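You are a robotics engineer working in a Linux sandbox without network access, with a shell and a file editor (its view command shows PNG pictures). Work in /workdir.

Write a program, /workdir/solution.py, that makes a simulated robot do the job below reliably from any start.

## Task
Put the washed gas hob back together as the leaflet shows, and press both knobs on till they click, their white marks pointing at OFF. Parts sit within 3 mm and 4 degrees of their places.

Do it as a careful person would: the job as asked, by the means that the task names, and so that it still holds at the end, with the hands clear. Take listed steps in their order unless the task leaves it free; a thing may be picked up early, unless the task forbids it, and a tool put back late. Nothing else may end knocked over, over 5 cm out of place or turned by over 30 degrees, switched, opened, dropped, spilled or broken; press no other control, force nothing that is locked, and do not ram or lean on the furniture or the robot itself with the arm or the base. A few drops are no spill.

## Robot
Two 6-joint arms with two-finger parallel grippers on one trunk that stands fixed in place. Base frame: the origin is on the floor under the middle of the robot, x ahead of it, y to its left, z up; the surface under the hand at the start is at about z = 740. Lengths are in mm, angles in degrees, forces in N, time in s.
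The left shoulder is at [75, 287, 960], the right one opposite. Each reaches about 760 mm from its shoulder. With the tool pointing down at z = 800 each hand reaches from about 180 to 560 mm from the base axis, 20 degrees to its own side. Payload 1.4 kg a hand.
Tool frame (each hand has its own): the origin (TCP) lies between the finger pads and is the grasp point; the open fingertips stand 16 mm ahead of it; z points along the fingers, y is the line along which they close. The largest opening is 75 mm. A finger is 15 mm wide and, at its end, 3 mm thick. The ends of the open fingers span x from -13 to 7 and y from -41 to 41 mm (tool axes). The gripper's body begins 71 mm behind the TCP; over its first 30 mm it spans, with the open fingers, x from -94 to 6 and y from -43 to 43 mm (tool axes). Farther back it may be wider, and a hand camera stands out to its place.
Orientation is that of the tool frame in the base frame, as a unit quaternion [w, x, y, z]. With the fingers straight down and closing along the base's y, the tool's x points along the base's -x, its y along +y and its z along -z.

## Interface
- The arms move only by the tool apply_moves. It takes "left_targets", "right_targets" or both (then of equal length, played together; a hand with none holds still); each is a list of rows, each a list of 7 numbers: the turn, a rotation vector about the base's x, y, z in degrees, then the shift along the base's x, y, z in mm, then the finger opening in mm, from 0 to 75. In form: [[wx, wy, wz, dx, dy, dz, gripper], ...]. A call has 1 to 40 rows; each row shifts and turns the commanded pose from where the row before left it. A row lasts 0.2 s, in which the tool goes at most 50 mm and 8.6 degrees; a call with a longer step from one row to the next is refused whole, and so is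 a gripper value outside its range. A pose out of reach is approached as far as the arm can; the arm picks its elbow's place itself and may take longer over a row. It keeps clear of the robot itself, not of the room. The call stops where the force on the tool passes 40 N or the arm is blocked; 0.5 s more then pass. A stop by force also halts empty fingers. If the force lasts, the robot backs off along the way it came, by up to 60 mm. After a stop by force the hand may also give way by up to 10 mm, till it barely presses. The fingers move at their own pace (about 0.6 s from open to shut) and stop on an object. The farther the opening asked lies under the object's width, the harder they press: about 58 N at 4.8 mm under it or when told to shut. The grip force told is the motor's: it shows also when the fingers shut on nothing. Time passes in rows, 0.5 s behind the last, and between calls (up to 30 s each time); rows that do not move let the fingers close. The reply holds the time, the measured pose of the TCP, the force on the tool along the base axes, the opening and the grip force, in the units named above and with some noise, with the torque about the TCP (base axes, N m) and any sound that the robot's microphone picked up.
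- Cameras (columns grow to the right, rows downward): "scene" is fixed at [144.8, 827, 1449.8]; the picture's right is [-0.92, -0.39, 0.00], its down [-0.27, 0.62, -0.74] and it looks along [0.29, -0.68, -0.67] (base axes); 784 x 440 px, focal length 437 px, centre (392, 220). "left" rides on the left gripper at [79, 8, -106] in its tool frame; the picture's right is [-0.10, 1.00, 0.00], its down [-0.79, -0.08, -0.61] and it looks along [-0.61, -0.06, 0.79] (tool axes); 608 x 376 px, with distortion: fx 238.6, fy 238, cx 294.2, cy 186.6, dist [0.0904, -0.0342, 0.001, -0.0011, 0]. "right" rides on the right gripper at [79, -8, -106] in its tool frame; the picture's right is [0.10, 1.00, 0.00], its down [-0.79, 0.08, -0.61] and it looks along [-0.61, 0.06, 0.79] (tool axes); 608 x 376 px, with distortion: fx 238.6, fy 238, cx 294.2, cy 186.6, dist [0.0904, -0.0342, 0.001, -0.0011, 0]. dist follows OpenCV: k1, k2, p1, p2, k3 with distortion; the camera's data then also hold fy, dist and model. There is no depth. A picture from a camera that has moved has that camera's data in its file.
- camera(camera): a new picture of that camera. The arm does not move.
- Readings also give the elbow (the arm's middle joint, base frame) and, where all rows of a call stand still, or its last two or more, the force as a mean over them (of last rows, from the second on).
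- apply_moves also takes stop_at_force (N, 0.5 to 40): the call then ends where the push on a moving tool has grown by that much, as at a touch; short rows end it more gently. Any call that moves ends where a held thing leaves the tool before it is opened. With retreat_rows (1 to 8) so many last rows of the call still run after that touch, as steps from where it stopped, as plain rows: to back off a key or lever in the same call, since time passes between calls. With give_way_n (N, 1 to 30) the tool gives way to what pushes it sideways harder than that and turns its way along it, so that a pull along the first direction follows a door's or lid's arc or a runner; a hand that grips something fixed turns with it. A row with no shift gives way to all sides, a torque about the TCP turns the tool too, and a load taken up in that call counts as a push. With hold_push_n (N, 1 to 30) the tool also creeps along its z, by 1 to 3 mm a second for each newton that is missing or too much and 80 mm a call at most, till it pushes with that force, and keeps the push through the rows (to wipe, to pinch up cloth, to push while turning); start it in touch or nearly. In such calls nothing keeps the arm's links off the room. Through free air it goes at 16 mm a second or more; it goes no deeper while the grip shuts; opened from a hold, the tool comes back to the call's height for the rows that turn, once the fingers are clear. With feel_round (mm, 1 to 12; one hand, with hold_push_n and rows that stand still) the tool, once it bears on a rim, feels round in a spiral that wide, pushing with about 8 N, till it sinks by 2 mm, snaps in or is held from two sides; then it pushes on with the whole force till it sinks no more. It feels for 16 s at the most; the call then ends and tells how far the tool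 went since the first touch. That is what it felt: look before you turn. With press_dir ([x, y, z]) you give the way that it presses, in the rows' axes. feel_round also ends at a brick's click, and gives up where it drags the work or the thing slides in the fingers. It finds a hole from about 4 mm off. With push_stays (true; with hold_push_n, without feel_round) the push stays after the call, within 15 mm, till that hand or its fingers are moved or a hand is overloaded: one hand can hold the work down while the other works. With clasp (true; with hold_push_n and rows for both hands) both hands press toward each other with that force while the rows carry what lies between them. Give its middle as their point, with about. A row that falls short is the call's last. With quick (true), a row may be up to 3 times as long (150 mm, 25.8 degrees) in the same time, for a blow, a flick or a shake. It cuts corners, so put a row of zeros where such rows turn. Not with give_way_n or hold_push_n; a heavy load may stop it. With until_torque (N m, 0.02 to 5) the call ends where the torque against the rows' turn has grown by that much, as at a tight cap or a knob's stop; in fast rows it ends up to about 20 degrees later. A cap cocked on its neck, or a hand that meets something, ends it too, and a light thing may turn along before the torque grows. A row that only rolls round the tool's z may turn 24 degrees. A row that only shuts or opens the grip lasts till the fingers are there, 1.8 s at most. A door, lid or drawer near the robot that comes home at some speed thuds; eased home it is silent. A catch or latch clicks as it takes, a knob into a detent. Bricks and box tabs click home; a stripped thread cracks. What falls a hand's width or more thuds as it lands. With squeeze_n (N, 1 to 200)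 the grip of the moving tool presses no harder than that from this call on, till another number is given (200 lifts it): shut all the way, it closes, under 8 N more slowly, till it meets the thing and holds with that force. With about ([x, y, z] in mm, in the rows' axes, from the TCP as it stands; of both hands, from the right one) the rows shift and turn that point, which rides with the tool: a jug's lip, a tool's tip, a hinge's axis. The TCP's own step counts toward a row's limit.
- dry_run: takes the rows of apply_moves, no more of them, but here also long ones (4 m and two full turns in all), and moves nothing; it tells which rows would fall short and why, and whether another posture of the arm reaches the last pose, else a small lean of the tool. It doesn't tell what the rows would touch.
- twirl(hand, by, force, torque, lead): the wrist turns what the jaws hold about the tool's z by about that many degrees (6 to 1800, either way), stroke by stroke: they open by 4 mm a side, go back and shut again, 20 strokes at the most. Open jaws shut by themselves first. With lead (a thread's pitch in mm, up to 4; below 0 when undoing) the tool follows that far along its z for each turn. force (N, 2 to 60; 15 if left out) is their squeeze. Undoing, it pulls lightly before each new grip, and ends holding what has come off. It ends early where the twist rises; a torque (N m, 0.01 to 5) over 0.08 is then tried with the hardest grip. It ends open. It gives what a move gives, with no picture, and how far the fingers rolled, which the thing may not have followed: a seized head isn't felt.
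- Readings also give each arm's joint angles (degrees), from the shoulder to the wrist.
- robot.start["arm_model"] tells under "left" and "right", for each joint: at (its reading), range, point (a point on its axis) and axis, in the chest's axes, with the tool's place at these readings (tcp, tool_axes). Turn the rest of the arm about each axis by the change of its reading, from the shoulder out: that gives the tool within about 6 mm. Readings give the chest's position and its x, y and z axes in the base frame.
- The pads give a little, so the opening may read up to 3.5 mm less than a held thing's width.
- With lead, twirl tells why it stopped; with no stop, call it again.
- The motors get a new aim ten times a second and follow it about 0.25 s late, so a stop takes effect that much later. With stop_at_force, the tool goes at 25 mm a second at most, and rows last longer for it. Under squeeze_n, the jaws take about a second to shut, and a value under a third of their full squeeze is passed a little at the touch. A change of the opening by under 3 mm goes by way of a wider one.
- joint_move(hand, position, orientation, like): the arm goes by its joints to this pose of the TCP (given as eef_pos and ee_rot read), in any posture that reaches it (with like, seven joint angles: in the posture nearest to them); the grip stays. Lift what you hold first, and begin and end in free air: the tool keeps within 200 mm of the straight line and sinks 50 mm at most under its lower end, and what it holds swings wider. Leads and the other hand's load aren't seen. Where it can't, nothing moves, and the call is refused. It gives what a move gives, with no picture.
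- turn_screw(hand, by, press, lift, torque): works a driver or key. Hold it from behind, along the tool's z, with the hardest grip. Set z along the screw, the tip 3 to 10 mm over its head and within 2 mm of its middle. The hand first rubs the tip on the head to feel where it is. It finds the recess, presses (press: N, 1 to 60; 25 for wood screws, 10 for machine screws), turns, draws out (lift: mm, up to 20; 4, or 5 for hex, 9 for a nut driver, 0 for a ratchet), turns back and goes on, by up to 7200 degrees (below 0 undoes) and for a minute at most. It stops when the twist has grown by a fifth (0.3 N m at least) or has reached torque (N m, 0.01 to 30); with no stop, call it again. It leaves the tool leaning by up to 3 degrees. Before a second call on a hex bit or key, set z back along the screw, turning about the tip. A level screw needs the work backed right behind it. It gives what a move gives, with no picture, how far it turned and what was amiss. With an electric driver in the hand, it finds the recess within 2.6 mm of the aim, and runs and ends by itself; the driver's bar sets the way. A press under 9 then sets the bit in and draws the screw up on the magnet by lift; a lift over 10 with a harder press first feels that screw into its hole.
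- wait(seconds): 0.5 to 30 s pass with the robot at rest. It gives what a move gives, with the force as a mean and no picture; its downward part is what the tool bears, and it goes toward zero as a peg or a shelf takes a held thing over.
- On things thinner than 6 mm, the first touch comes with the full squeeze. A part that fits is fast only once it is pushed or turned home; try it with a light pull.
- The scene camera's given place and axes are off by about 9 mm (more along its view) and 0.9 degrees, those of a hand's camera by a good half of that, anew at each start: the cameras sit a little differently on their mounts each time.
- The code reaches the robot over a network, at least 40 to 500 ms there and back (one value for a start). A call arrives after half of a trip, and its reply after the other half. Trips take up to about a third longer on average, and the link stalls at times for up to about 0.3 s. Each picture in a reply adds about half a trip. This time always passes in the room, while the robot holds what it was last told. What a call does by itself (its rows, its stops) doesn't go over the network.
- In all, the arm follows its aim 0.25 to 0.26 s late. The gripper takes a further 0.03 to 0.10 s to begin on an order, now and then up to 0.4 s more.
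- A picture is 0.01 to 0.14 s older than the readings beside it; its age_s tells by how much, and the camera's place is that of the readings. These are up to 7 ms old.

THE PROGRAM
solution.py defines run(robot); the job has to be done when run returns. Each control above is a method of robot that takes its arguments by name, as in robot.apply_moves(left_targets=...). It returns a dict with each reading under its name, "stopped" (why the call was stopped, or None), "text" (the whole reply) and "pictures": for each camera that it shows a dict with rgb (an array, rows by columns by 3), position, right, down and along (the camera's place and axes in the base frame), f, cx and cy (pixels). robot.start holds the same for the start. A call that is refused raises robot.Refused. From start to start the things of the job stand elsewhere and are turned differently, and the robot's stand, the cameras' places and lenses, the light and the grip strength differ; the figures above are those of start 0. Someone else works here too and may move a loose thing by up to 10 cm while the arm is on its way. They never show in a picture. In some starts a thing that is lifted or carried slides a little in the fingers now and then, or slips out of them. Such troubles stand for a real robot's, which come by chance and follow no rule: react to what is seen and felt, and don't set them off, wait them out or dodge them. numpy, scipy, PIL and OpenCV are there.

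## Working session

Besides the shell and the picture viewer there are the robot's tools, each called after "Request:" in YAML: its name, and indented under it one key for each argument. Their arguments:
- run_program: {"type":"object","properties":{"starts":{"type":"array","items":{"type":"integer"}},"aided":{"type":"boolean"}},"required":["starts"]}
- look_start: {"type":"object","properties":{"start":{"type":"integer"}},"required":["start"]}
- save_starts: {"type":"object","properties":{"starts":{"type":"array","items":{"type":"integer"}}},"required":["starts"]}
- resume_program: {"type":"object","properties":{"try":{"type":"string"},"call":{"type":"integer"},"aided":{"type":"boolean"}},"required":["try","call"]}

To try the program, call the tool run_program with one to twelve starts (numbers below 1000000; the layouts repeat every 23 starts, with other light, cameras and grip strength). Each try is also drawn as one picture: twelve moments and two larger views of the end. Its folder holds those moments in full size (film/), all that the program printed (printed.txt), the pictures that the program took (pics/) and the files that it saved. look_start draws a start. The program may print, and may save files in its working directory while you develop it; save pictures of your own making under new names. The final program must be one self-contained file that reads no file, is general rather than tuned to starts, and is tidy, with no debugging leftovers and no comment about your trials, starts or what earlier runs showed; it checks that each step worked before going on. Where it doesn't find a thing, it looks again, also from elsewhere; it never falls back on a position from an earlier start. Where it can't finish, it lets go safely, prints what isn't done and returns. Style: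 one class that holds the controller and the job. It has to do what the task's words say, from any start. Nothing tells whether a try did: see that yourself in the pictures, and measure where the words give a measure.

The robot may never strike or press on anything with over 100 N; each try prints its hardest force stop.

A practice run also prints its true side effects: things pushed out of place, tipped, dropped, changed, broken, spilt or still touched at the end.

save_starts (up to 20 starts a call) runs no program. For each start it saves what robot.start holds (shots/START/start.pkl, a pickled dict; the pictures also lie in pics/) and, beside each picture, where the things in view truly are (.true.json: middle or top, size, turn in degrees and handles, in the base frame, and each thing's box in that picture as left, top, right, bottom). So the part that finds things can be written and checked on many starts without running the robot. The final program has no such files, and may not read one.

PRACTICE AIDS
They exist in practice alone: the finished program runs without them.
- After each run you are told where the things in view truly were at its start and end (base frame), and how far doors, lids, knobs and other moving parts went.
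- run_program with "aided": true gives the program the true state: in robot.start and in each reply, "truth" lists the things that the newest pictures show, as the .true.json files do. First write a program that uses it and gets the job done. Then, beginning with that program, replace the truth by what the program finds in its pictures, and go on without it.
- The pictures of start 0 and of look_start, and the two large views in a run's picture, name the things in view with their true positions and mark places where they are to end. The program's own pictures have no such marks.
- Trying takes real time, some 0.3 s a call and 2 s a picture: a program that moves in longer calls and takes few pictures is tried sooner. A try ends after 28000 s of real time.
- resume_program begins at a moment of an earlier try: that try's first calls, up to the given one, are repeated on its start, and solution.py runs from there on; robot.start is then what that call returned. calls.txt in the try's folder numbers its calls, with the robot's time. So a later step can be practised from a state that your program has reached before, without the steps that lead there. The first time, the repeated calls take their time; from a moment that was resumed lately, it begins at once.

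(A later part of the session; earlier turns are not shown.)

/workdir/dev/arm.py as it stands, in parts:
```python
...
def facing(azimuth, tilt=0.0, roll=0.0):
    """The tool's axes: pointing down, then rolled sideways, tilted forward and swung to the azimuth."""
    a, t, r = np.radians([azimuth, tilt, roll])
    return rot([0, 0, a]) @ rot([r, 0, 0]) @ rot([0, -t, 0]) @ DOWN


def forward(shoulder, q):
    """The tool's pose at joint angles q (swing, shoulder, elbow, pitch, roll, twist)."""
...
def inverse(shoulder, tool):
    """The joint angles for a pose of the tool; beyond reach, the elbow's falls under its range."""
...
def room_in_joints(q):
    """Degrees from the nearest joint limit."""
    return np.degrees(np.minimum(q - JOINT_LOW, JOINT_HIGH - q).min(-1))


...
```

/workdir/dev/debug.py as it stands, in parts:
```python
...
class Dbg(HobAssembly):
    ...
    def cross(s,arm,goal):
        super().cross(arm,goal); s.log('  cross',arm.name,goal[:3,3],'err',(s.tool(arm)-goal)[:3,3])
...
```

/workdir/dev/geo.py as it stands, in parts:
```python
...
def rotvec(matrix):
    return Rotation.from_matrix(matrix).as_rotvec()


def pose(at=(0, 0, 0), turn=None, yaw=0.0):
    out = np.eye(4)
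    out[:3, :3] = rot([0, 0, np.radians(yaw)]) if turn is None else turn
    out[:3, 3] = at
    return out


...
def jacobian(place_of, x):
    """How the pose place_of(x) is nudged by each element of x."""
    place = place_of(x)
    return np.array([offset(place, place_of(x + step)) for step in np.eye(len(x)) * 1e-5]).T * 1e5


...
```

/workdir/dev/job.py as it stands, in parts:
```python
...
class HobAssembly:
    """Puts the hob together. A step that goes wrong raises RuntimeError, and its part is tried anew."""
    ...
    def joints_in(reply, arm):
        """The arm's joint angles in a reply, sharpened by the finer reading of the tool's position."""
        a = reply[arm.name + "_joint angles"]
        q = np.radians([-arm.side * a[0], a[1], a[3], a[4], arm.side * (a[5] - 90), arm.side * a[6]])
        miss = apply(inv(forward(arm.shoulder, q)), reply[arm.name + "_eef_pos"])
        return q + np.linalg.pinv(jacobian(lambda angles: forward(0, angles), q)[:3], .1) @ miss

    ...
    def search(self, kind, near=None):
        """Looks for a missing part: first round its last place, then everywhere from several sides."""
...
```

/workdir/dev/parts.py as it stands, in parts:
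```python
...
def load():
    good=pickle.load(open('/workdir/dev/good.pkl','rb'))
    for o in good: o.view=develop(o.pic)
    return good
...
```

```bash
cd /workdir
cat > solution.py <<'E'
import sys,pickle; sys.path.insert(0,'/workdir/dev')
from job import *
def run(robot):
    s=HobAssembly(robot); L=[]
    def rec(arm,r,tag):
        L.append(dict(arm=arm.name,tag=tag,t=r['t'],aim=arm.aim.copy(),q=s.joints_in(r,arm),F=r[arm.name+'_ft_force'],T=r[arm.name+'_ft_torque'],text=r['text'],keys=list(r)))
    def go(arm,aim,tag,n=1,still=1):
        aims=[arm.aim+(aim-arm.aim)*(1-np.cos(np.pi*k/n))/2 for k in range(n+1)]+[aim]*still
        P=[forward(0,a) for a in aims]
        rows=[[*map(float,np.degrees(rotvec(b[:3,:3]@a[:3,:3].T))),*map(float,(b-a)[:3,3]),75.] for a,b in zip(P,P[1:])]
        r=robot.apply_moves(**{arm.name+'_targets':rows}); arm.aim=aim; rec(arm,r,tag)
    for arm in s.arms:
        for at,az,tilt in (((450,250,900),-10,15),((620,200,930),-10,40),((330,130,900),-40,10)):
            q=inverse(arm.shoulder,pose(np.array(at)*[1,arm.side,1],facing(az*arm.side,tilt)))
            go(arm,q-np.radians(3),'go',24); go(arm,q,'up',4)
            for w in (.5,.5,2,5): rec(arm,robot.wait(seconds=w),'wait')
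            for k in range(12): go(arm,arm.aim-np.radians(.15),'down',1,3)
            rec(arm,robot.wait(seconds=3),'wait')
            for k in range(6): go(arm,arm.aim+np.radians(.3),'upst',1,3)
            go(arm,arm.aim-np.radians(4),'fast',2)
            for w in (.5,2): rec(arm,robot.wait(seconds=w),'wait')
        go(arm,inverse(arm.shoulder,pose((200,420*arm.side,1020),facing(45*arm.side,15))),'park',30)
    pickle.dump(L,open('L.pkl','wb'))
E
```

```text
(no output)
```

Request:
run_program:
  starts: [3]
  aided: true

```text
start 3: the program ran to its end; ended at 343 s after 170 calls; force stops 0; side effects: none; picture: runs/011_start3/film.png
truly, at the start (base frame, mm): gas hob middle [492.0, 12.0, 776.0], turned -95.0 degrees; drip ring middle [441.0, 365.0, 748.0], turned -48.0 degrees; large burner crown middle [267.0, -249.0, 749.0], turned -94.0 degrees; large burner cap middle [275.0, 190.0, 748.0], turned -79.0 degrees; pan support middle [632.0, 351.0, 765.0], turned 159.0 degrees; knob bezel middle [291.0, 15.0, 744.0], turned -83.0 degrees; drip ring middle [301.0, -388.0, 748.0], turned 165.0 degrees; small burner crown middle [303.0, 304.0, 749.0], turned 151.0 degrees; small burner cap middle [264.0, -162.0, 748.0], turned -105.0 degrees; pan support middle [502.0, -358.0, 765.0], turned -121.0 degrees; knob bezel middle [303.0, -51.0, 744.0], turned -105.0 degrees; hob knob middle [280.0, 89.0, 755.0], turned 78.0 degrees; hob knob middle [342.0, -278.0, 755.0], turned -45.0 degrees; potato middle [480.0, 790.0, 937.0], turned 90.0 degrees
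truly, at the end (base frame, mm): gas hob middle [492.0, 12.0, 776.0], turned -95.0 degrees; drip ring middle [441.0, 365.0, 748.0], turned -48.0 degrees; large burner crown middle [267.0, -249.0, 749.0], turned -94.0 degrees; large burner cap middle [275.0, 190.0, 748.0], turned -79.0 degrees; pan support middle [632.0, 351.0, 765.0], turned 159.0 degrees; knob bezel middle [291.0, 15.0, 744.0], turned -83.0 degrees; drip ring middle [301.0, -388.0, 748.0], turned 165.0 degrees; small burner crown middle [303.0, 304.0, 749.0], turned 151.0 degrees; small burner cap middle [264.0, -162.0, 748.0], turned -105.0 degrees; pan support middle [502.0, -358.0, 765.0], turned -121.0 degrees; knob bezel middle [303.0, -51.0, 744.0], turned -105.0 degrees; hob knob middle [280.0, 89.0, 755.0], turned 78.0 degrees; hob knob middle [342.0, -278.0, 755.0], turned -45.0 degrees
```

```bash
cd /workdir; cat > /tmp/a.py <<'E'
import sys,pickle; sys.path.insert(0,'/workdir/dev')
from job import *
np.set_printoptions(precision=2,suppress=True,linewidth=200,formatter={'float':lambda x:'%6.2f'%x})
L=pickle.load(open('runs/011_start3/L.pkl','rb'))
def geoJ(q):
    P=forward(0,q); J=jacobian(lambda a:forward(0,a),q); return np.vstack([P[:3,:3]@J[:3]/1000,P[:3,:3]@J[3:]])
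for i,r in enumerate(L[:56]):
    if i>=28 and r['tag'] in('down','upst') and i%2: continue
    tau=geoJ(r['q']).T@np.r_[r['F'],r['T']]
    print('%5s %5.1f'%(r['tag'],r['t']),np.degrees(r['aim']-r['q']),tau)
print(L[3]['text'][:900]); print(L[3]['keys'])
E
python3 /tmp/a.py
```

```text
   go   5.7 [ -0.25   0.68  -0.27  -0.75  -0.28   0.29] [ -0.35   0.23   0.57   0.45  -0.11   0.02]
   up   7.4 [  0.42   0.45   0.86  -0.01   0.21   0.29] [ -0.27  -0.43  -0.73  -0.45  -0.13  -0.04]
 wait   8.6 [  0.38   0.42   0.86   0.01   0.19   0.29] [ -0.25  -0.10  -0.09  -0.04  -0.12  -0.06]
 wait   9.8 [  0.37   0.43   0.85  -0.01   0.19   0.30] [ -0.23  -0.02   0.12   0.11  -0.11   0.03]
 wait  12.5 [  0.36   0.41   0.83  -0.01   0.23   0.29] [  0.02  -0.23  -0.09   0.05  -0.03   0.01]
 wait  18.2 [  0.31   0.39   0.82  -0.07   0.21   0.29] [ -0.21  -0.27   0.02   0.17  -0.07  -0.02]
 down  19.8 [  0.23   0.22   0.60  -0.28   0.04   0.04] [ -0.10  -0.61  -0.42  -0.03  -0.03  -0.01]
 down  21.3 [  0.07   0.08   0.45  -0.33  -0.01  -0.00] [ -0.20  -0.25  -0.44  -0.21  -0.08  -0.00]
 down  22.8 [  0.02  -0.09   0.34  -0.53  -0.16  -0.16] [ -0.03  -0.04   0.02   0.03  -0.02   0.03]
 down  24.3 [ -0.06  -0.24   0.20  -0.47  -0.28  -0.21] [  0.47  -0.14  -0.32  -0.20   0.19   0.01]
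 down  25.9 [ -0.11  -0.39   0.07  -0.60  -0.43  -0.36] [  0.29   0.49   0.56   0.22   0.15  -0.03]
 down  27.4 [ -0.21  -0.52  -0.04  -0.62  -0.30  -0.31] [  0.21   0.33   0.33   0.11   0.10   0.00]
 down  28.9 [ -0.14  -0.61  -0.20  -0.26  -0.44  -0.36] [  0.21   0.02  -0.42  -0.38   0.15  -0.01]
 down  30.4 [ -0.15  -0.82  -0.18  -0.46  -0.32  -0.50] [  0.29   0.84   0.97   0.41   0.14  -0.02]
 down  32.0 [ -0.11  -0.91  -0.34  -0.40  -0.33  -0.46] [  0.16   0.72   0.81   0.36   0.08   0.04]
 down  33.5 [ -0.13  -1.01  -0.27  -0.56  -0.41  -0.41] [  0.12   0.54   0.44   0.11   0.08   0.03]
 down  35.0 [ -0.00  -0.94  -0.26  -0.50  -0.57  -0.45] [  0.32   0.30  -0.03  -0.18   0.10   0.03]
 down  36.6 [ -0.13  -1.06   0.20  -0.66  -0.47  -0.42] [  0.20  -0.10  -0.89  -0.75   0.12  -0.02]
 wait  40.3 [ -0.06  -1.04   0.21  -0.66  -0.48  -0.41] [  0.53   0.09   0.02  -0.02   0.26  -0.05]
 upst  41.8 [  0.12  -0.75   0.50  -0.36  -0.19  -0.11] [  0.28  -0.50  -1.00  -0.61   0.07   0.01]
 upst  43.3 [  0.18  -0.45   0.22   0.06  -0.00   0.09] [ -0.06   0.18  -0.05  -0.14  -0.01  -0.02]
 upst  44.9 [  0.17  -0.17   0.46   0.11   0.29   0.40] [ -0.15  -0.23  -0.49  -0.30  -0.05   0.03]
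 upst  46.4 [  0.35   0.08   0.64   0.06   0.32   0.49] [ -0.37  -0.21  -0.16  -0.04  -0.13  -0.02]
 upst  47.9 [  0.27   0.40   0.66   0.26   0.49   0.40] [ -0.12  -0.17  -0.18  -0.07  -0.08   0.01]
 upst  49.4 [  0.28   0.61   0.12   0.37   0.19   0.29] [  0.10  -0.05   0.01   0.03   0.05  -0.02]
 fast  50.7 [  0.09  -0.34  -1.26  -0.13  -0.50  -0.51] [ -0.10   0.72   1.08   0.60  -0.02   0.02]
 wait  51.9 [  0.13  -0.31  -1.24  -0.12  -0.58  -0.51] [  0.41   0.26   0.31   0.17   0.22  -0.01]
 wait  54.6 [  0.14  -0.35  -1.16  -0.12  -0.58  -0.51] [ -0.28   0.47   0.41   0.13  -0.08   0.02]
   go  60.3 [ -0.05   0.39   0.01  -0.87   0.09   0.21] [  0.14  -0.13   0.77   0.85   0.06   0.00]
   up  62.0 [  0.28   1.19  -0.17   0.65   0.50   0.51] [  0.15  -0.80  -0.53  -0.18   0.00  -0.05]
 wait  63.3 [  0.27   1.18  -0.19   0.63   0.50   0.51] [ -0.13  -0.84  -0.53  -0.18  -0.08   0.01]
 wait  64.5 [  0.27   1.18  -0.20   0.62   0.50   0.51] [ -0.66  -0.77  -0.68  -0.35  -0.23   0.04]
 wait  67.2 [  0.26   1.19  -0.26   0.65   0.49   0.51] [  0.59  -0.74  -0.58  -0.25   0.18  -0.07]
 wait  72.9 [  0.23   1.15  -0.29   0.60   0.48   0.51] [ -0.04  -0.10   0.16   0.18  -0.03  -0.07]
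 down  74.5 [  0.15   0.92  -0.64   0.58   0.35   0.36] [  0.07   0.21   0.64   0.53  -0.01  -0.02]
 down  77.5 [ -0.02   0.53  -0.90   0.32   0.04  -0.04] [  0.17   0.56   1.18   0.91   0.03   0.01]
 down  80.5 [ -0.17   0.20  -0.17  -0.14  -0.15  -0.24] [ -0.15   0.91   1.27   0.84  -0.03   0.03]
 down  83.6 [ -0.19  -0.06  -0.33  -0.52  -0.26  -0.34] [  0.26   0.91   1.24   0.82   0.09  -0.01]
 down  86.6 [ -0.20  -0.35   0.16  -0.83  -0.56  -0.34] [ -0.14   0.46   0.95   0.77  -0.04   0.06]
 down  89.7 [ -0.15  -0.61   0.28  -0.79  -0.45  -0.34] [  0.39   0.55   0.56   0.33   0.11   0.00]
 wait  94.9 [ -0.15  -0.77   0.65  -0.91  -0.41  -0.29] [ -0.04   0.28   0.35   0.25   0.05   0.01]
 upst  98.0 [  0.23  -0.23   0.16  -0.01   0.09   0.11] [  0.35  -0.67  -0.87  -0.55   0.09  -0.03]
 upst 101.0 [  0.33   0.26   0.25   0.18   0.28   0.51] [  0.08   0.11   0.24   0.18  -0.00   0.02]
 upst 104.0 [  0.31   0.70   0.24   0.56   0.48   0.21] [ -0.67  -0.04  -0.06  -0.06  -0.20   0.01]
 fast 105.4 [ -0.07  -0.56  -0.56  -0.82  -0.41  -0.39] [ -0.12  -0.18  -0.83  -0.72   0.04   0.04]
 wait 106.6 [ -0.06  -0.57  -0.54  -0.79  -0.41  -0.39] [ -0.07   0.20  -0.47  -0.54   0.02   0.02]
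 wait 109.3 [ -0.05  -0.55  -0.53  -0.79  -0.41  -0.39] [  0.58  -0.16  -0.53  -0.44   0.21  -0.02]
t: 9.8
left_eef_pos: [454.4, 246.5, 906.8]
left_ee_rot: [0.14, 0.092, 0.986, -0.014]
left_ft_force: [-0.6, -0.5, 0.1]
left_mean force: [-0.77, -0.05, 0.57]
left_ft_torque: [-0.02, -0.01, 0.0]
left_gripper_width: 74.9
left_grip_force: 0.0
left_joint angles: [7.7, 23.7, 0.0, 91.9, 48.2, 89.1, -2.9]
left_elbow: [185.1, 282.8, 1202.0]
right_eef_pos: [313.6, -311.0, 979.3]
right_ee_rot: [0.004, -0.006, 1.0, 0.004]
right_ft_force: [0.1, 0.8, -0.5]
right_mean force: [-0.03, -0.03, 0.05]
right_ft_torque: [-0.04, 0.0, -0.02]
right_gripper_width: 74.9
right_grip_force: 0.0
right_joint angles: [-2.2, 5.2, 0.0, 99.2, 75.2, 89.6, -2.9]
right_elbow: [104.0, -302.0, 1223.0]
chest position: [-0.1, -0.1, 960.0]
chest axes: [[1.0, 0.0, 0.0], [0.0, 1.0, 0.0], [0.0, 0.0, 1.0]]
['stopped', 'text', 't', 'left_eef_pos', 'left_ee_rot', 'left_ft_force', 'left_mean force', 'left_ft_torque', 'left_gripper_width', 'left_grip_force', 'left_joint angles', 'left_elbow', 'right_eef_pos', 'right_ee_rot', 'right_ft_force', 'right_mean force', 'right_ft_torque', 'right_gripper_width', 'right_grip_force', 'right_joint angles', 'right_elbow', 'chest position', 'chest axes', 'truth', 'pictures']
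```

```bash
cd /workdir; cat > /tmp/a.py <<'E'
import sys,pickle; sys.path.insert(0,'/workdir/dev')
from job import *
import matplotlib; matplotlib.use('Agg'); import matplotlib.pyplot as plt
L=[r for r in pickle.load(open('runs/011_start3/L.pkl','rb')) if r['tag']!='park']
fig,ax=plt.subplots(6,6,figsize=(18,12))
for p in range(6):
    R=L[p*28:(p+1)*28]; a0=R[1]['aim']
    for j in range(6):
        A=np.degrees([r['aim'][j]-a0[j] for r in R[1:25]]); Q=np.degrees([r['q'][j]-a0[j] for r in R[1:25]])
        ax[p,j].plot(A,Q,'.-'); ax[p,j].plot([-1.8,0],[-1.8,0],'k:'); ax[p,j].set_title('%s J%d fast %.2f'%(R[0]['arm'],j,np.degrees(R[26]['aim'][j]-R[26]['q'][j])),fontsize=9)
plt.tight_layout(); plt.savefig('/tmp/p.png',dpi=80)
E
python3 /tmp/a.py
```

```text
Traceback (most recent call last):
  File "/tmp/a.py", line 3, in <module>
    import matplotlib; matplotlib.use('Agg'); import matplotlib.pyplot as plt
    ^^^^^^^^^^^^^^^^^
ModuleNotFoundError: No module named 'matplotlib'
```

View /tmp/p.png

```text
The path /tmp/p.png does not exist. Please provide a valid path.
```

```bash
cd /workdir; cat > /tmp/a.py <<'E'
import sys,pickle; sys.path.insert(0,'/workdir/dev')
from job import *
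L=[r for r in pickle.load(open('runs/011_start3/L.pkl','rb')) if r['tag']!='park']
im=np.full((6*200,6*220,3),255,'u1')
for p in range(6):
    R=L[p*28:(p+1)*28]; a0=R[1]['aim']
    for j in range(6):
        A=np.degrees([r['aim'][j]-a0[j] for r in R[1:25]]); Q=np.degrees([r['q'][j]-a0[j] for r in R[1:25]])
        f=lambda a,q:(int(j*220+190+a*90),int(p*200+30-q*80))
        cv2.line(im,f(-1.8,-1.8),f(0,0),(180,180,180))
        for k in range(len(A)-1): cv2.line(im,f(A[k],Q[k]),f(A[k+1],Q[k+1]),(255,0,0) if k<17 else (0,0,255)); cv2.circle(im,f(A[k],Q[k]),2,(0,0,0),-1)
        cv2.putText(im,'%s J%d fast %.2f'%(R[0]['arm'][0],j,np.degrees(R[26]['aim'][j]-R[26]['q'][j])),(j*220+5,p*200+14),0,.45,(0,0,0))
cv2.imwrite('/tmp/p.png',im)
E
python3 /tmp/a.py
```

```text
(no output)
```

View /tmp/p.png

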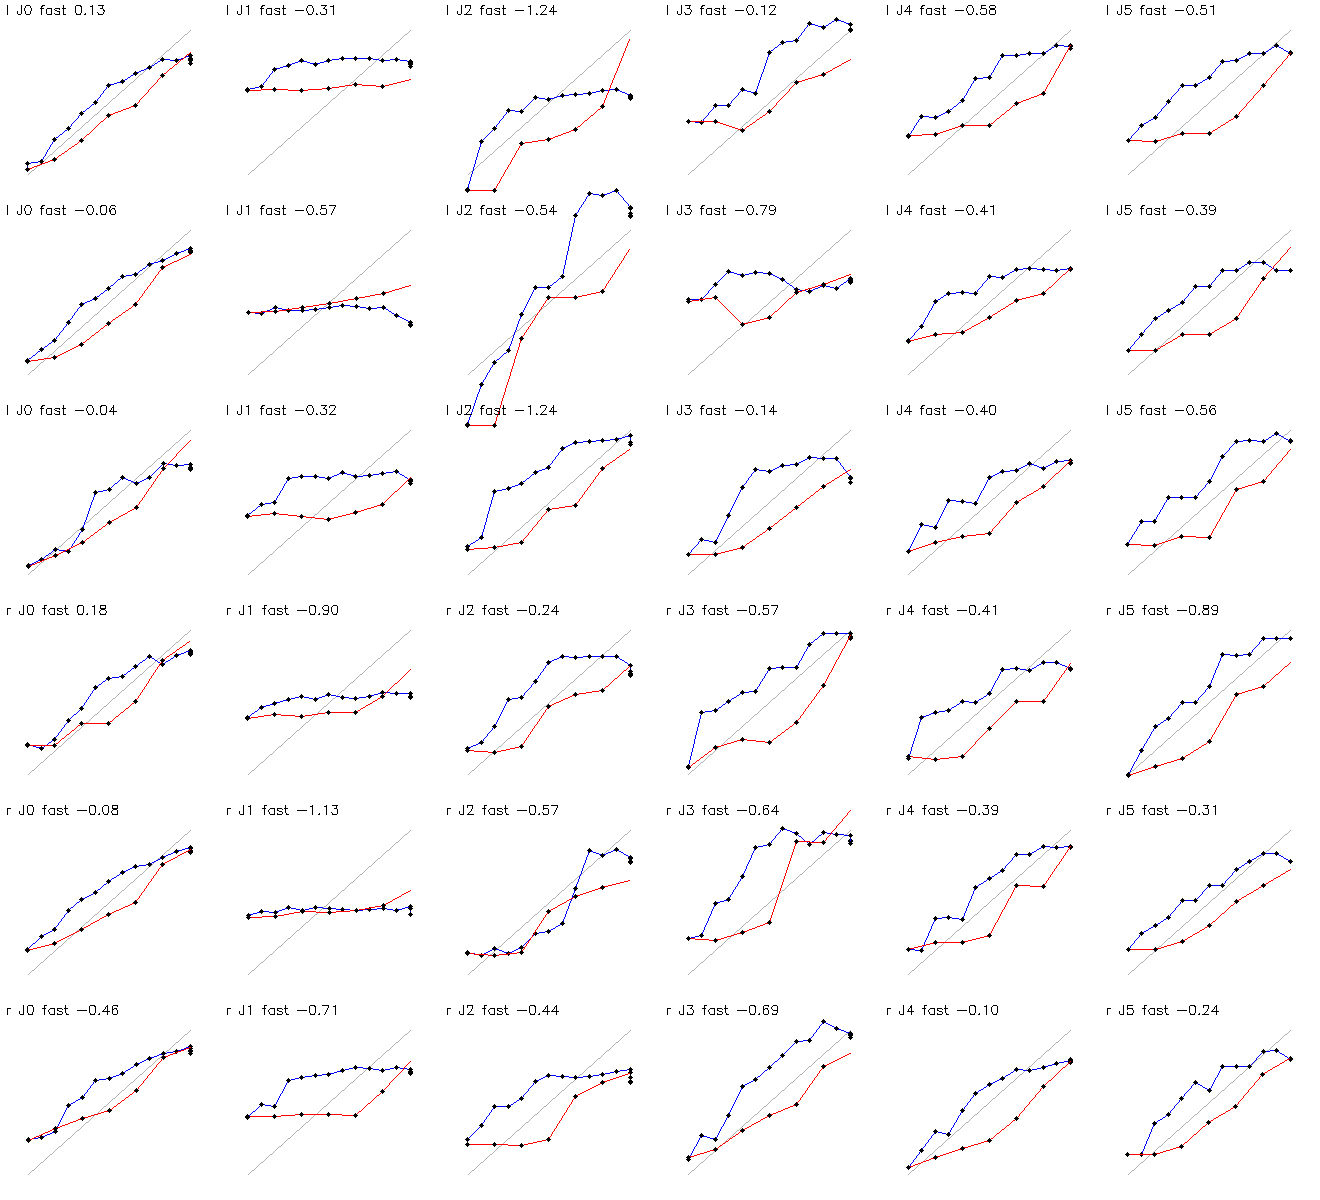

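```bash
cd /workdir; cat > solution.py <<'E'
import sys,pickle; sys.path.insert(0,'/workdir/dev')
from job import *
def run(robot):
    s=HobAssembly(robot); L=[]; rng=np.random.default_rng(0)
    def rec(arm,r,tag):
        L.append(dict(arm=arm.name,tag=tag,t=r['t'],aim=arm.aim.copy(),q=s.joints_in(r,arm)))
    def go(arm,aims,tag):
        P=[forward(0,a) for a in [arm.aim]+aims]
        rows=[[*map(float,np.degrees(rotvec(b[:3,:3]@a[:3,:3].T))),*map(float,(b-a)[:3,3]),75.] for a,b in zip(P,P[1:])]
        r=robot.apply_moves(**{arm.name+'_targets':rows}); arm.aim=aims[-1]; rec(arm,r,tag)
    cos=lambda a,b,n:[a+(b-a)*(1-np.cos(np.pi*k/n))/2 for k in range(1,n+1)]
    lin=lambda a,b,n:[a+(b-a)*k/n for k in range(1,n+1)]
    for arm,posts in zip(s.arms,([((450,250,900),-10,15),((620,200,930),-10,40)],[((330,130,900),-40,10),((520,100,900),-20,25)])):
        for p,(at,az,tilt) in enumerate(posts):
            q=inverse(arm.shoulder,pose(np.array(at)*[1,arm.side,1],facing(az*arm.side,tilt)))
            go(arm,cos(arm.aim,q,24),'go')
            back=np.radians([1.2,-3.5,2.5,2,1.8,1.8])
            for name,f,n in (('cos4',cos,4),('lin2',lin,2),('lin5',lin,5),('lin12',lin,12)):
                for k in range(7):
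                    g=q+np.radians(rng.uniform(-.3,.3,6))
                    go(arm,cos(arm.aim,g+back,3)+[g+back]*2+f(g+back,g,n)+[g],(arm.name,p,name))
        go(arm,cos(arm.aim,inverse(arm.shoulder,pose((200,420*arm.side,1020),facing(45*arm.side,15))),30),'park')
    pickle.dump(L,open('L.pkl','wb'))
E
cat > /tmp/a.py <<'E'
import sys,pickle; sys.path.insert(0,'/workdir/dev')
from job import *
np.set_printoptions(linewidth=200,formatter={'float':lambda x:'%5.2f'%x})
L=pickle.load(open(sys.argv[1]+'/L.pkl','rb'))
for tag in dict.fromkeys(r['tag'] for r in L if len(r['tag'])==3):
    R=[r for r in L if r['tag']==tag]; D=np.degrees([r['aim']-r['q'] for r in R]); E=np.array([(forward(0,r['aim'])-forward(0,r['q']))[:3,3] for r in R])
    print('%-22s'%(tag,),D.mean(0),D.std(0,ddof=1),E.std(0,ddof=1))
E
```

```text
(no output)
```

Request:
run_program:
  starts: [3]
  aided: true

```text
start 3: the program ran to its end; ended at 380 s after 118 calls; force stops 0; side effects: none; picture: runs/012_start3/film.png
truly, at the start (base frame, mm): gas hob middle [492.0, 12.0, 776.0], turned -95.0 degrees; drip ring middle [441.0, 365.0, 748.0], turned -48.0 degrees; large burner crown middle [267.0, -249.0, 749.0], turned -94.0 degrees; large burner cap middle [275.0, 190.0, 748.0], turned -79.0 degrees; pan support middle [632.0, 351.0, 765.0], turned 159.0 degrees; knob bezel middle [291.0, 15.0, 744.0], turned -83.0 degrees; drip ring middle [301.0, -388.0, 748.0], turned 165.0 degrees; small burner crown middle [303.0, 304.0, 749.0], turned 151.0 degrees; small burner cap middle [264.0, -162.0, 748.0], turned -105.0 degrees; pan support middle [502.0, -358.0, 765.0], turned -121.0 degrees; knob bezel middle [303.0, -51.0, 744.0], turned -105.0 degrees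; hob knob middle [280.0, 89.0, 755.0], turned 78.0 degrees; hob knob middle [342.0, -278.0, 755.0], turned -45.0 degrees; potato middle [480.0, 790.0, 937.0], turned 90.0 degrees
truly, at the end (base frame, mm): gas hob middle [492.0, 12.0, 776.0], turned -95.0 degrees; drip ring middle [441.0, 365.0, 748.0], turned -48.0 degrees; large burner crown middle [267.0, -249.0, 749.0], turned -94.0 degrees; large burner cap middle [275.0, 190.0, 748.0], turned -79.0 degrees; pan support middle [632.0, 351.0, 765.0], turned 159.0 degrees; knob bezel middle [291.0, 15.0, 744.0], turned -83.0 degrees; drip ring middle [301.0, -388.0, 748.0], turned 165.0 degrees; small burner crown middle [303.0, 304.0, 749.0], turned 151.0 degrees; small burner cap middle [264.0, -162.0, 748.0], turned -105.0 degrees; pan support middle [502.0, -358.0, 765.0], turned -121.0 degrees; knob bezel middle [303.0, -51.0, 744.0], turned -105.0 degrees; hob knob middle [280.0, 89.0, 755.0], turned 78.0 degrees; hob knob middle [342.0, -278.0, 755.0], turned -45.0 degrees
```

```bash
cd /workdir; python3 /tmp/a.py runs/012_start3
```

```text
('left', 0, 'cos4')    [-0.26  0.39 -0.21 -0.52 -0.37 -0.32] [ 0.09  0.22  0.30  0.13  0.10  0.12] [ 1.23  0.52  0.63]
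('left', 0, 'lin2')    [-0.26  0.70 -0.65 -0.54 -0.39 -0.50] [ 0.17  0.23  0.33  0.17  0.09  0.14] [ 0.88  1.00  0.69]
('left', 0, 'lin5')    [-0.19  0.66 -0.57 -0.49 -0.37 -0.55] [ 0.13  0.11  0.21  0.16  0.10  0.13] [ 0.94  0.74  0.80]
('left', 0, 'lin12')   [-0.23  0.64 -0.51 -0.49 -0.42 -0.52] [ 0.09  0.18  0.24  0.08  0.09  0.15] [ 0.84  0.62  0.42]
('left', 1, 'cos4')    [-0.16  0.85 -0.39 -0.65 -0.32 -0.75] [ 0.12  0.29  0.49  0.25  0.10  0.14] [ 1.34  1.12  1.93]
('left', 1, 'lin2')    [-0.33  0.79 -0.11 -0.85 -0.25 -0.60] [ 0.17  0.23  0.39  0.30  0.21  0.13] [ 1.09  1.48  1.55]
('left', 1, 'lin5')    [-0.24  0.78 -0.34 -0.73 -0.18 -0.61] [ 0.10  0.19  0.42  0.26  0.15  0.14] [ 0.84  0.91  1.03]
('left', 1, 'lin12')   [-0.11  0.92 -0.67 -0.59 -0.37 -0.55] [ 0.09  0.24  0.43  0.25  0.11  0.07] [ 1.10  0.93  0.75]
('right', 0, 'cos4')   [-0.41  0.56 -0.44 -0.59 -0.33 -0.27] [ 0.14  0.12  0.28  0.19  0.11  0.23] [ 0.68  0.75  0.73]
('right', 0, 'lin2')   [-0.38  0.57 -0.63 -0.41 -0.38 -0.15] [ 0.15  0.16  0.32  0.24  0.12  0.14] [ 1.01  0.60  0.89]
('right', 0, 'lin5')   [-0.27  0.56 -0.32 -0.69 -0.38 -0.37] [ 0.13  0.13  0.14  0.14  0.08  0.11] [ 0.73  0.62  0.39]
('right', 0, 'lin12')  [ 0.07  0.14  0.42 -1.12 -0.50 -0.77] [ 0.16  0.14  0.35  0.27  0.07  0.21] [ 1.24  0.48  0.90]
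('right', 1, 'cos4')   [-0.03 -0.28  1.67 -1.88 -0.80 -0.84] [ 0.07  0.24  0.42  0.30  0.06  0.11] [ 0.56  0.75  0.54]
('right', 1, 'lin2')   [ 0.05  0.20  1.13 -1.59 -0.67 -0.81] [ 0.09  0.40  0.67  0.28  0.09  0.07] [ 1.65  0.82  1.42]
('right', 1, 'lin5')   [-0.04 -0.02  1.18 -1.61 -0.69 -0.78] [ 0.05  0.13  0.26  0.14  0.15  0.14] [ 0.72  0.64  0.62]
('right', 1, 'lin12')  [ 0.01  0.31  0.78 -1.33 -0.70 -0.64] [ 0.06  0.19  0.27  0.14  0.10  0.12] [ 1.16  0.61  0.45]
```

```bash
cd /workdir; sed -n 3,4p runs/012_start3/calls.txt | cut -c1-600; cat > /tmp/a.py <<'E'
import sys,pickle; sys.path.insert(0,'/workdir/dev')
from job import *
np.set_printoptions(linewidth=200,formatter={'float':lambda x:'%5.2f'%x})
L=pickle.load(open(sys.argv[1]+'/L.pkl','rb'))
for r in L[59:100]:
    A,B=forward(0,r['aim']),forward(0,r['q'])
    print(r['tag'][-1],np.degrees(r['aim']-r['q']),(A-B)[:3,3],np.degrees(rotvec(A[:3,:3]@B[:3,:3].T)))
E
python3 /tmp/a.py runs/012_start3 | sed -n '1,4p;18,41p'
```

```text
3 10.9 s apply_moves
4 13.7 s apply_moves
o [ 0.32  0.43  0.36 -0.32  0.29  0.46] [-2.10  1.40 -3.80] [-0.08  0.51  0.83]
cos4 [-0.36  0.63 -0.38 -0.64 -0.38 -0.32] [ 5.03 -0.18 -1.67] [-0.06 -0.50 -0.74]
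cos4 [-0.54  0.41 -0.24 -0.67 -0.36 -0.30] [ 5.21 -1.15 -1.14] [ 0.02 -0.58 -0.89]
cos4 [-0.32  0.39  0.08 -0.94 -0.34 -0.22] [ 4.06 -0.48 -2.41] [-0.00 -0.56 -0.60]
lin5 [-0.18  0.66 -0.40 -0.60 -0.34 -0.46] [ 4.29  0.79 -1.75] [-0.04 -0.42 -0.70]
lin5 [-0.15  0.55 -0.33 -0.72 -0.43 -0.34] [ 4.60  0.77 -1.52] [-0.05 -0.61 -0.55]
lin5 [-0.34  0.38 -0.18 -0.52 -0.35 -0.35] [ 3.78 -0.71 -1.23] [-0.07 -0.42 -0.74]
lin5 [-0.31  0.78 -0.44 -0.77 -0.34 -0.41] [ 5.37  0.63 -2.23] [-0.00 -0.50 -0.77]
lin5 [-0.12  0.51 -0.32 -0.61 -0.47 -0.51] [ 4.09  0.69 -1.30] [-0.10 -0.55 -0.70]
lin12 [-0.15  0.23 -0.05 -0.75 -0.49 -0.47] [ 3.70  0.12 -1.04] [-0.04 -0.69 -0.69]
lin12 [ 0.11  0.33  0.27 -1.11 -0.59 -0.72] [ 2.70  1.09 -2.88] [-0.12 -0.66 -0.70]
lin12 [-0.00  0.18  0.26 -0.97 -0.41 -0.68] [ 2.46  0.72 -2.06] [ 0.02 -0.60 -0.74]
lin12 [-0.07  0.15  0.43 -1.33 -0.43 -0.63] [ 3.27  0.67 -2.62] [ 0.12 -0.80 -0.77]
lin12 [ 0.22  0.17  0.42 -0.98 -0.47 -0.87] [ 1.10  1.29 -2.65] [-0.07 -0.49 -0.71]
lin12 [ 0.03  0.02  0.52 -1.11 -0.58 -0.95] [ 1.89  0.28 -2.33] [-0.06 -0.68 -0.99]
lin12 [ 0.32 -0.11  1.08 -1.59 -0.52 -1.09] [ 0.12  1.35 -4.02] [ 0.02 -0.67 -0.84]
o [-0.02 -0.07  1.39 -1.73 -0.79 -0.97] [ 1.60 -1.20 -5.10] [-0.11 -0.53 -1.24]
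cos4 [ 0.04 -0.19  1.49 -1.91 -0.73 -0.80] [ 1.75 -0.53 -4.49] [-0.06 -0.71 -1.00]
cos4 [-0.07 -0.32  1.77 -2.08 -0.81 -0.92] [ 1.73 -1.72 -4.75] [-0.07 -0.74 -1.24]
cos4 [-0.17 -0.49  1.92 -2.00 -0.78 -0.74] [ 1.34 -2.91 -4.17] [-0.13 -0.70 -1.17]
cos4 [ 0.03 -0.16  1.41 -1.72 -0.90 -0.99] [ 1.48 -1.13 -4.50] [-0.18 -0.60 -1.25]
cos4 [ 0.02 -0.38  2.07 -2.09 -0.79 -0.82] [ 0.29 -1.45 -5.83] [-0.18 -0.54 -1.05]
cos4 [-0.03  0.15  0.91 -1.26 -0.84 -0.92] [ 1.69 -1.45 -4.86] [-0.25 -0.35 -1.21]
cos4 [-0.07 -0.55  2.08 -2.11 -0.74 -0.69] [ 0.78 -2.08 -4.46] [-0.12 -0.69 -1.00]
lin2 [ 0.17 -0.53  2.30 -2.13 -0.81 -0.83] [-0.84 -0.63 -5.74] [-0.21 -0.51 -0.92]
lin2 [ 0.02  0.23  0.57 -1.22 -0.65 -0.82] [ 2.53 -0.12 -3.69] [-0.05 -0.50 -1.00]
lin2 [ 0.06  0.62  0.72 -1.57 -0.56 -0.69] [ 2.65  0.50 -7.41] [-0.11 -0.32 -0.81]
lin2 [-0.08  0.19  1.28 -1.48 -0.58 -0.77] [ 0.92 -1.63 -6.96] [-0.17 -0.10 -1.03]
```

```bash
cd /workdir; python3 - <<'E'
s=open('solution.py').read()
a=s.index("        P=[forward"); b=s.index("        r=robot.apply_moves")
s=s[:a]+'''        rows=[]
        for a in aims:
            P=forward(0,a); w=np.degrees(rotvec(P[:3,:3]@arm.cmd[:3,:3].T)).round(1); d=(P-arm.cmd)[:3,3].round(1)
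            arm.cmd=pose(arm.cmd[:3,3]+d,rot(np.radians(w))@arm.cmd[:3,:3]); rows.append([*map(float,w),*map(float,d),75.])
'''+s[b:]
s=s.replace("    def rec(","    for arm in s.arms: arm.cmd=forward(0,arm.aim)\n    def rec(").replace("aim=arm.aim.copy()","aim=inverse(0,arm.cmd)")
open('solution.py','w').write(s)
E
cat > /tmp/a.py <<'E'
import sys,pickle; sys.path.insert(0,'/workdir/dev')
from job import *
np.set_printoptions(linewidth=200,formatter={'float':lambda x:'%5.2f'%x})
L=pickle.load(open(sys.argv[1]+'/L.pkl','rb'))
for tag in dict.fromkeys(r['tag'] for r in L if len(r['tag'])==3):
    R=[r for r in L if r['tag']==tag]; D=np.degrees([r['aim']-r['q'] for r in R]); E=np.array([(forward(0,r['aim'])-forward(0,r['q']))[:3,3] for r in R])
    print('%-22s'%(tag,),D.mean(0),D.std(0,ddof=1),E.std(0,ddof=1))
E
```

```text
(no output)
```

Request:
run_program:
  starts: [3]
  aided: true

```text
start 3: the program ran to its end; ended at 380 s after 118 calls; force stops 0; side effects: none; picture: runs/013_start3/film.png
truly, at the start (base frame, mm): gas hob middle [492.0, 12.0, 776.0], turned -95.0 degrees; drip ring middle [441.0, 365.0, 748.0], turned -48.0 degrees; large burner crown middle [267.0, -249.0, 749.0], turned -94.0 degrees; large burner cap middle [275.0, 190.0, 748.0], turned -79.0 degrees; pan support middle [632.0, 351.0, 765.0], turned 159.0 degrees; knob bezel middle [291.0, 15.0, 744.0], turned -83.0 degrees; drip ring middle [301.0, -388.0, 748.0], turned 165.0 degrees; small burner crown middle [303.0, 304.0, 749.0], turned 151.0 degrees; small burner cap middle [264.0, -162.0, 748.0], turned -105.0 degrees; pan support middle [502.0, -358.0, 765.0], turned -121.0 degrees; knob bezel middle [303.0, -51.0, 744.0], turned -105.0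 degrees; hob knob middle [280.0, 89.0, 755.0], turned 78.0 degrees; hob knob middle [342.0, -278.0, 755.0], turned -45.0 degrees; potato middle [480.0, 790.0, 937.0], turned 90.0 degrees
truly, at the end (base frame, mm): gas hob middle [492.0, 12.0, 776.0], turned -95.0 degrees; drip ring middle [441.0, 365.0, 748.0], turned -48.0 degrees; large burner crown middle [267.0, -249.0, 749.0], turned -94.0 degrees; large burner cap middle [275.0, 190.0, 748.0], turned -79.0 degrees; pan support middle [632.0, 351.0, 765.0], turned 159.0 degrees; knob bezel middle [291.0, 15.0, 744.0], turned -83.0 degrees; drip ring middle [301.0, -388.0, 748.0], turned 165.0 degrees; small burner crown middle [303.0, 304.0, 749.0], turned 151.0 degrees; small burner cap middle [264.0, -162.0, 748.0], turned -105.0 degrees; pan support middle [502.0, -358.0, 765.0], turned -121.0 degrees; knob bezel middle [303.0, -51.0, 744.0], turned -105.0 degrees; hob knob middle [280.0, 89.0, 755.0], turned 78.0 degrees; hob knob middle [342.0, -278.0, 755.0], turned -45.0 degrees
```

```bash
cd /workdir; python3 /tmp/a.py runs/013_start3
```

```text
('left', 0, 'cos4')    [-0.26  0.35 -0.21 -0.44 -0.33 -0.38] [ 0.05  0.13  0.21  0.18  0.10  0.10] [ 1.37  0.55  0.52]
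('left', 0, 'lin2')    [-0.22  0.66 -0.71 -0.39 -0.45 -0.48] [ 0.11  0.20  0.29  0.13  0.06  0.19] [ 1.17  0.65  0.85]
('left', 0, 'lin5')    [-0.22  0.52 -0.50 -0.42 -0.36 -0.40] [ 0.08  0.15  0.28  0.12  0.13  0.09] [ 1.17  0.57  0.78]
('left', 0, 'lin12')   [-0.19  0.42 -0.24 -0.46 -0.41 -0.42] [ 0.06  0.12  0.19  0.17  0.10  0.12] [ 0.49  0.38  0.48]
('left', 1, 'cos4')    [-0.14  0.73 -0.43 -0.58 -0.56 -0.56] [ 0.09  0.26  0.40  0.23  0.10  0.11] [ 0.92  0.86  1.94]
('left', 1, 'lin2')    [-0.33  0.66  0.06 -0.90 -0.38 -0.31] [ 0.18  0.15  0.45  0.35  0.13  0.10] [ 1.24  1.74  2.18]
('left', 1, 'lin5')    [-0.23  0.52 -0.30 -0.66 -0.42 -0.37] [ 0.11  0.38  0.74  0.20  0.11  0.11] [ 1.98  0.96  1.21]
('left', 1, 'lin12')   [-0.18  0.55 -0.04 -0.75 -0.39 -0.37] [ 0.07  0.16  0.32  0.27  0.09  0.10] [ 1.39  0.69  1.18]
('right', 0, 'cos4')   [-0.31  0.46 -0.37 -0.53 -0.44 -0.43] [ 0.15  0.14  0.22  0.18  0.11  0.19] [ 0.68  0.86  0.66]
('right', 0, 'lin2')   [-0.27  0.43 -0.58 -0.32 -0.41 -0.30] [ 0.15  0.09  0.32  0.32  0.14  0.24] [ 0.93  0.83  1.22]
('right', 0, 'lin5')   [-0.32  0.53 -0.49 -0.46 -0.36 -0.41] [ 0.05  0.18  0.18  0.16  0.11  0.12] [ 0.48  0.31  0.59]
('right', 0, 'lin12')  [-0.25  0.40 -0.32 -0.57 -0.41 -0.39] [ 0.11  0.15  0.23  0.25  0.07  0.14] [ 0.60  0.63  0.66]
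('right', 1, 'cos4')   [-0.28  0.63 -0.19 -0.56 -0.50 -0.38] [ 0.10  0.23  0.40  0.24  0.11  0.08] [ 1.63  1.02  1.73]
('right', 1, 'lin2')   [-0.24  0.75 -0.37 -0.63 -0.44 -0.54] [ 0.13  0.40  0.64  0.23  0.13  0.15] [ 1.97  1.05  1.00]
('right', 1, 'lin5')   [-0.28  0.62 -0.40 -0.59 -0.44 -0.42] [ 0.08  0.22  0.33  0.19  0.13  0.10] [ 0.57  0.74  0.85]
('right', 1, 'lin12')  [-0.21  0.67 -0.28 -0.42 -0.33 -0.46] [ 0.12  0.22  0.39  0.14  0.12  0.10] [ 1.77  0.73  0.94]
```

```bash
cd /workdir
cat runs/010_start3/solution.py; python3 -c "
import pickle;L=pickle.load(open('runs/010_start3/probe.pkl','rb'));print(len(L),str(L[0])[:1200])"
```

```text
import sys,re,pickle; sys.path.insert(0,'/workdir/dev')
from debug import *
def run(robot):
    d=Dbg(robot); L,R=d.arms; out=[]
    d.cross(L,pose((200,420,1020),facing(45,15))); d.cross(R,pose((420,-200,900),facing(0,15)))
    def row(a,b): return [*map(float,np.degrees(rotvec(b[:3,:3]@a[:3,:3].T))),*map(float,(b-a)[:3,3]),75.]
    def probe(tag,a,b,n=30):
        c=forward(R.shoulder,R.aim); r=robot.dry_run(right_targets=[row(c,a)]+[[0,0,0,*map(float,(b-a)[:3,3]/n),75.]]*n)
        out.append((tag,a,b,r['text'])); print(tag,r['text'][:400].replace('\n',' | '),file=d.f,flush=True)
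    for z in(760,830):
      for y in(-300,-160,-30,100):
        for az,t in((0,10),(35,10),(70,10),(35,35),(70,35),(0,35)):
            if y>=100 and az==0: continue
            probe((z,y,az,t),pose((380,y,z),facing(az,t)),pose((80,y,z),facing(az,t)))
    for park in(pose((200,420,1020),facing(45,15)),pose((290,350,1010),facing(0,15))):
        d.cross(L,park)
        for x in(230,300,420):
            probe(('other',x),pose((x,0,800),facing(65,40)),pose((x,360,800),facing(65,40)))
    pickle.dump(out,open('probe.pkl','wb'))
50 ((760, -300, 0, 10), array([[-9.84807753e-01,  0.00000000e+00,  1.73648178e-01,
         3.80000000e+02],
       [ 0.00000000e+00,  1.00000000e+00,  0.00000000e+00,
        -3.00000000e+02],
       [-1.73648178e-01,  0.00000000e+00, -9.84807753e-01,
         7.60000000e+02],
       [ 0.00000000e+00,  0.00000000e+00,  0.00000000e+00,
         1.00000000e+00]]), array([[-9.84807753e-01,  0.00000000e+00,  1.73648178e-01,
         8.00000000e+01],
       [ 0.00000000e+00,  1.00000000e+00,  0.00000000e+00,
        -3.00000000e+02],
       [-1.73648178e-01,  0.00000000e+00, -9.84807753e-01,
         7.60000000e+02],
       [ 0.00000000e+00,  0.00000000e+00,  0.00000000e+00,
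         1.00000000e+00]]), "right hand would fall short: row 12, 13, 14, 15, 16, 17, 18, 19, 20, 21, 22, 23, 24, 25, 26, 27, 28, 29, 30, 31 (row 12: the arm would meet the robot's body; short by 8.0 mm and 0.0 degrees; no clear posture reaches the last pose from here)")
```

```bash
cd /workdir; cat > solution.py <<'E'
import sys,re,pickle; sys.path.insert(0,'/workdir/dev')
from debug import *
def run(robot):
    d=Dbg(robot); L,R=d.arms; out=[]
    d.cross(L,pose((200,420,1020),facing(45,15))); d.cross(R,pose((420,-200,900),facing(0,15)))
    def row(a,b): return [*map(float,np.degrees(rotvec(b[:3,:3]@a[:3,:3].T))),*map(float,(b-a)[:3,3]),75.]
    def probe(tag,a,b,n=36):
        c=forward(R.shoulder,R.aim); r=robot.dry_run(right_targets=[row(c,a)]+[[0,0,0,*map(float,(b-a)[:3,3]/n),75.]]*n)
        out.append((tag,a,b,r['text']))
    for z in(755,790,825):
      for y in(-420,-120,40):
        for az in ((-90,-45,0,45) if y<-400 else (0,45,70,90,110,135,160) if y>0 else (-45,0,45,90,135)):
          for t in(-20,0,25):
            a=pose((335,y,z),facing(az,t))
            if room_in_joints(inverse(R.shoulder,a))>3: probe((z,y,az,t),a,pose((119,y,z),facing(az,t)))
    pickle.dump(out,open('probe.pkl','wb'))
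E
```

```text
(no output)
```

Request:
run_program:
  starts: [3]
  aided: true

```text
start 3: the program ran to its end; ended at 36 s after 136 calls; force stops 0; side effects: none; picture: runs/014_start3/film.png
truly, at the start (base frame, mm): gas hob middle [492.0, 12.0, 776.0], turned -95.0 degrees; drip ring middle [441.0, 365.0, 748.0], turned -48.0 degrees; large burner crown middle [267.0, -249.0, 749.0], turned -94.0 degrees; large burner cap middle [275.0, 190.0, 748.0], turned -79.0 degrees; pan support middle [632.0, 351.0, 765.0], turned 159.0 degrees; knob bezel middle [291.0, 15.0, 744.0], turned -83.0 degrees; drip ring middle [301.0, -388.0, 748.0], turned 165.0 degrees; small burner crown middle [303.0, 304.0, 749.0], turned 151.0 degrees; small burner cap middle [264.0, -162.0, 748.0], turned -105.0 degrees; pan support middle [502.0, -358.0, 765.0], turned -121.0 degrees; knob bezel middle [303.0, -51.0, 744.0], turned -105.0 degrees; hob knob middle [280.0, 89.0, 755.0], turned 78.0 degrees; hob knob middle [342.0, -278.0, 755.0], turned -45.0 degrees; potato middle [480.0, 790.0, 937.0], turned 90.0 degrees
truly, at the end (base frame, mm): gas hob middle [492.0, 12.0, 776.0], turned -95.0 degrees; drip ring middle [441.0, 365.0, 748.0], turned -48.0 degrees; large burner crown middle [267.0, -249.0, 749.0], turned -94.0 degrees; large burner cap middle [275.0, 190.0, 748.0], turned -79.0 degrees; pan support middle [632.0, 351.0, 765.0], turned 159.0 degrees; knob bezel middle [291.0, 15.0, 744.0], turned -83.0 degrees; drip ring middle [301.0, -388.0, 748.0], turned 165.0 degrees; small burner crown middle [303.0, 304.0, 749.0], turned 151.0 degrees; small burner cap middle [264.0, -162.0, 748.0], turned -105.0 degrees; pan support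 middle [502.0, -358.0, 765.0], turned -121.0 degrees; knob bezel middle [303.0, -51.0, 744.0], turned -105.0 degrees; hob knob middle [280.0, 89.0, 755.0], turned 78.0 degrees; hob knob middle [342.0, -278.0, 755.0], turned -45.0 degrees; leaflet middle [749.0, 10.0, 873.0], turned -90.0 degrees
```

```bash
cd /workdir; cat > /tmp/b.py <<'E'
import sys,pickle,re; sys.path.insert(0,'/workdir/dev')
from job import *
L=pickle.load(open('runs/014_start3/probe.pkl','rb')); T={}; D=[]
for tag,a,b,txt in L:
    m=re.search(r'\(row (\d+): (.*?); short by ([\d.]+)',txt)
    if not m: s='free'
    else:
        k=int(m[1]); x=335-(k-1)*6+min(float(m[3]),6); why=m[2]; s='%3.0f%s'%(x,'b' if 'body' in why else 's' if 'itself' in why else 'j')
        D.append((tag,x,why))
    T.setdefault((tag[1],tag[2]),{})[(tag[0],tag[3])]=s
print(set(d[2] for d in D))
for k,v in T.items(): print('%5d %4d'%k,' | '.join(' '.join(v.get((z,t),'  - ') for t in(-20,0,25)) for z in(755,790,825)))
pickle.dump(D,open('/tmp/D.pkl','wb'))
E
python3 /tmp/b.py
```

```text
{"the arm would meet the robot's body"}
 -420  -90 225b 227b 227b | 225b 227b 227b | 218b 218b 221b
 -420  -45 143b 185b 280b | 142b 185b 274b | 143b 178b 209b
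 -420    0 155b 171b 308b | 170b 172b 305b | 177b 171b 185b
 -420   45 197b 213b 231b | 197b 213b 231b | 201b 203b 215b
 -120  -45 197b 212b 280b | 197b 212b 274b | 201b 207b 215b
 -120    0 155b 171b 309b | 167b 171b 308b | 177b 172b 185b
 -120   45 197b 213b 267b | 197b 213b 263b | 201b 203b 215b
 -120   90 227b 227b 227b | 227b 227b 227b | 227b 218b 221b
 -120  135 279b 274b 251b | 286b 274b 233b | 285b 237b 215b
   40    0 155b 171b 308b | 170b 172b 305b |   -  172b 185b
   40   45   -  213b 267b |   -  213b 263b |   -  203b 215b
   40   70   -  225b 233b |   -  225b 233b |   -  215b 221b
   40   90   -  227b 227b |   -  227b 227b |   -  218b 221b
   40  110 257b 255b 244b | 261b 255b 233b | 260b 231b 215b
   40  135 279b 274b 251b | 286b 274b 233b | 285b 237b 215b
   40  160 286b 273b 242b | 290b 273b 221b | 290b 227b 203b
```

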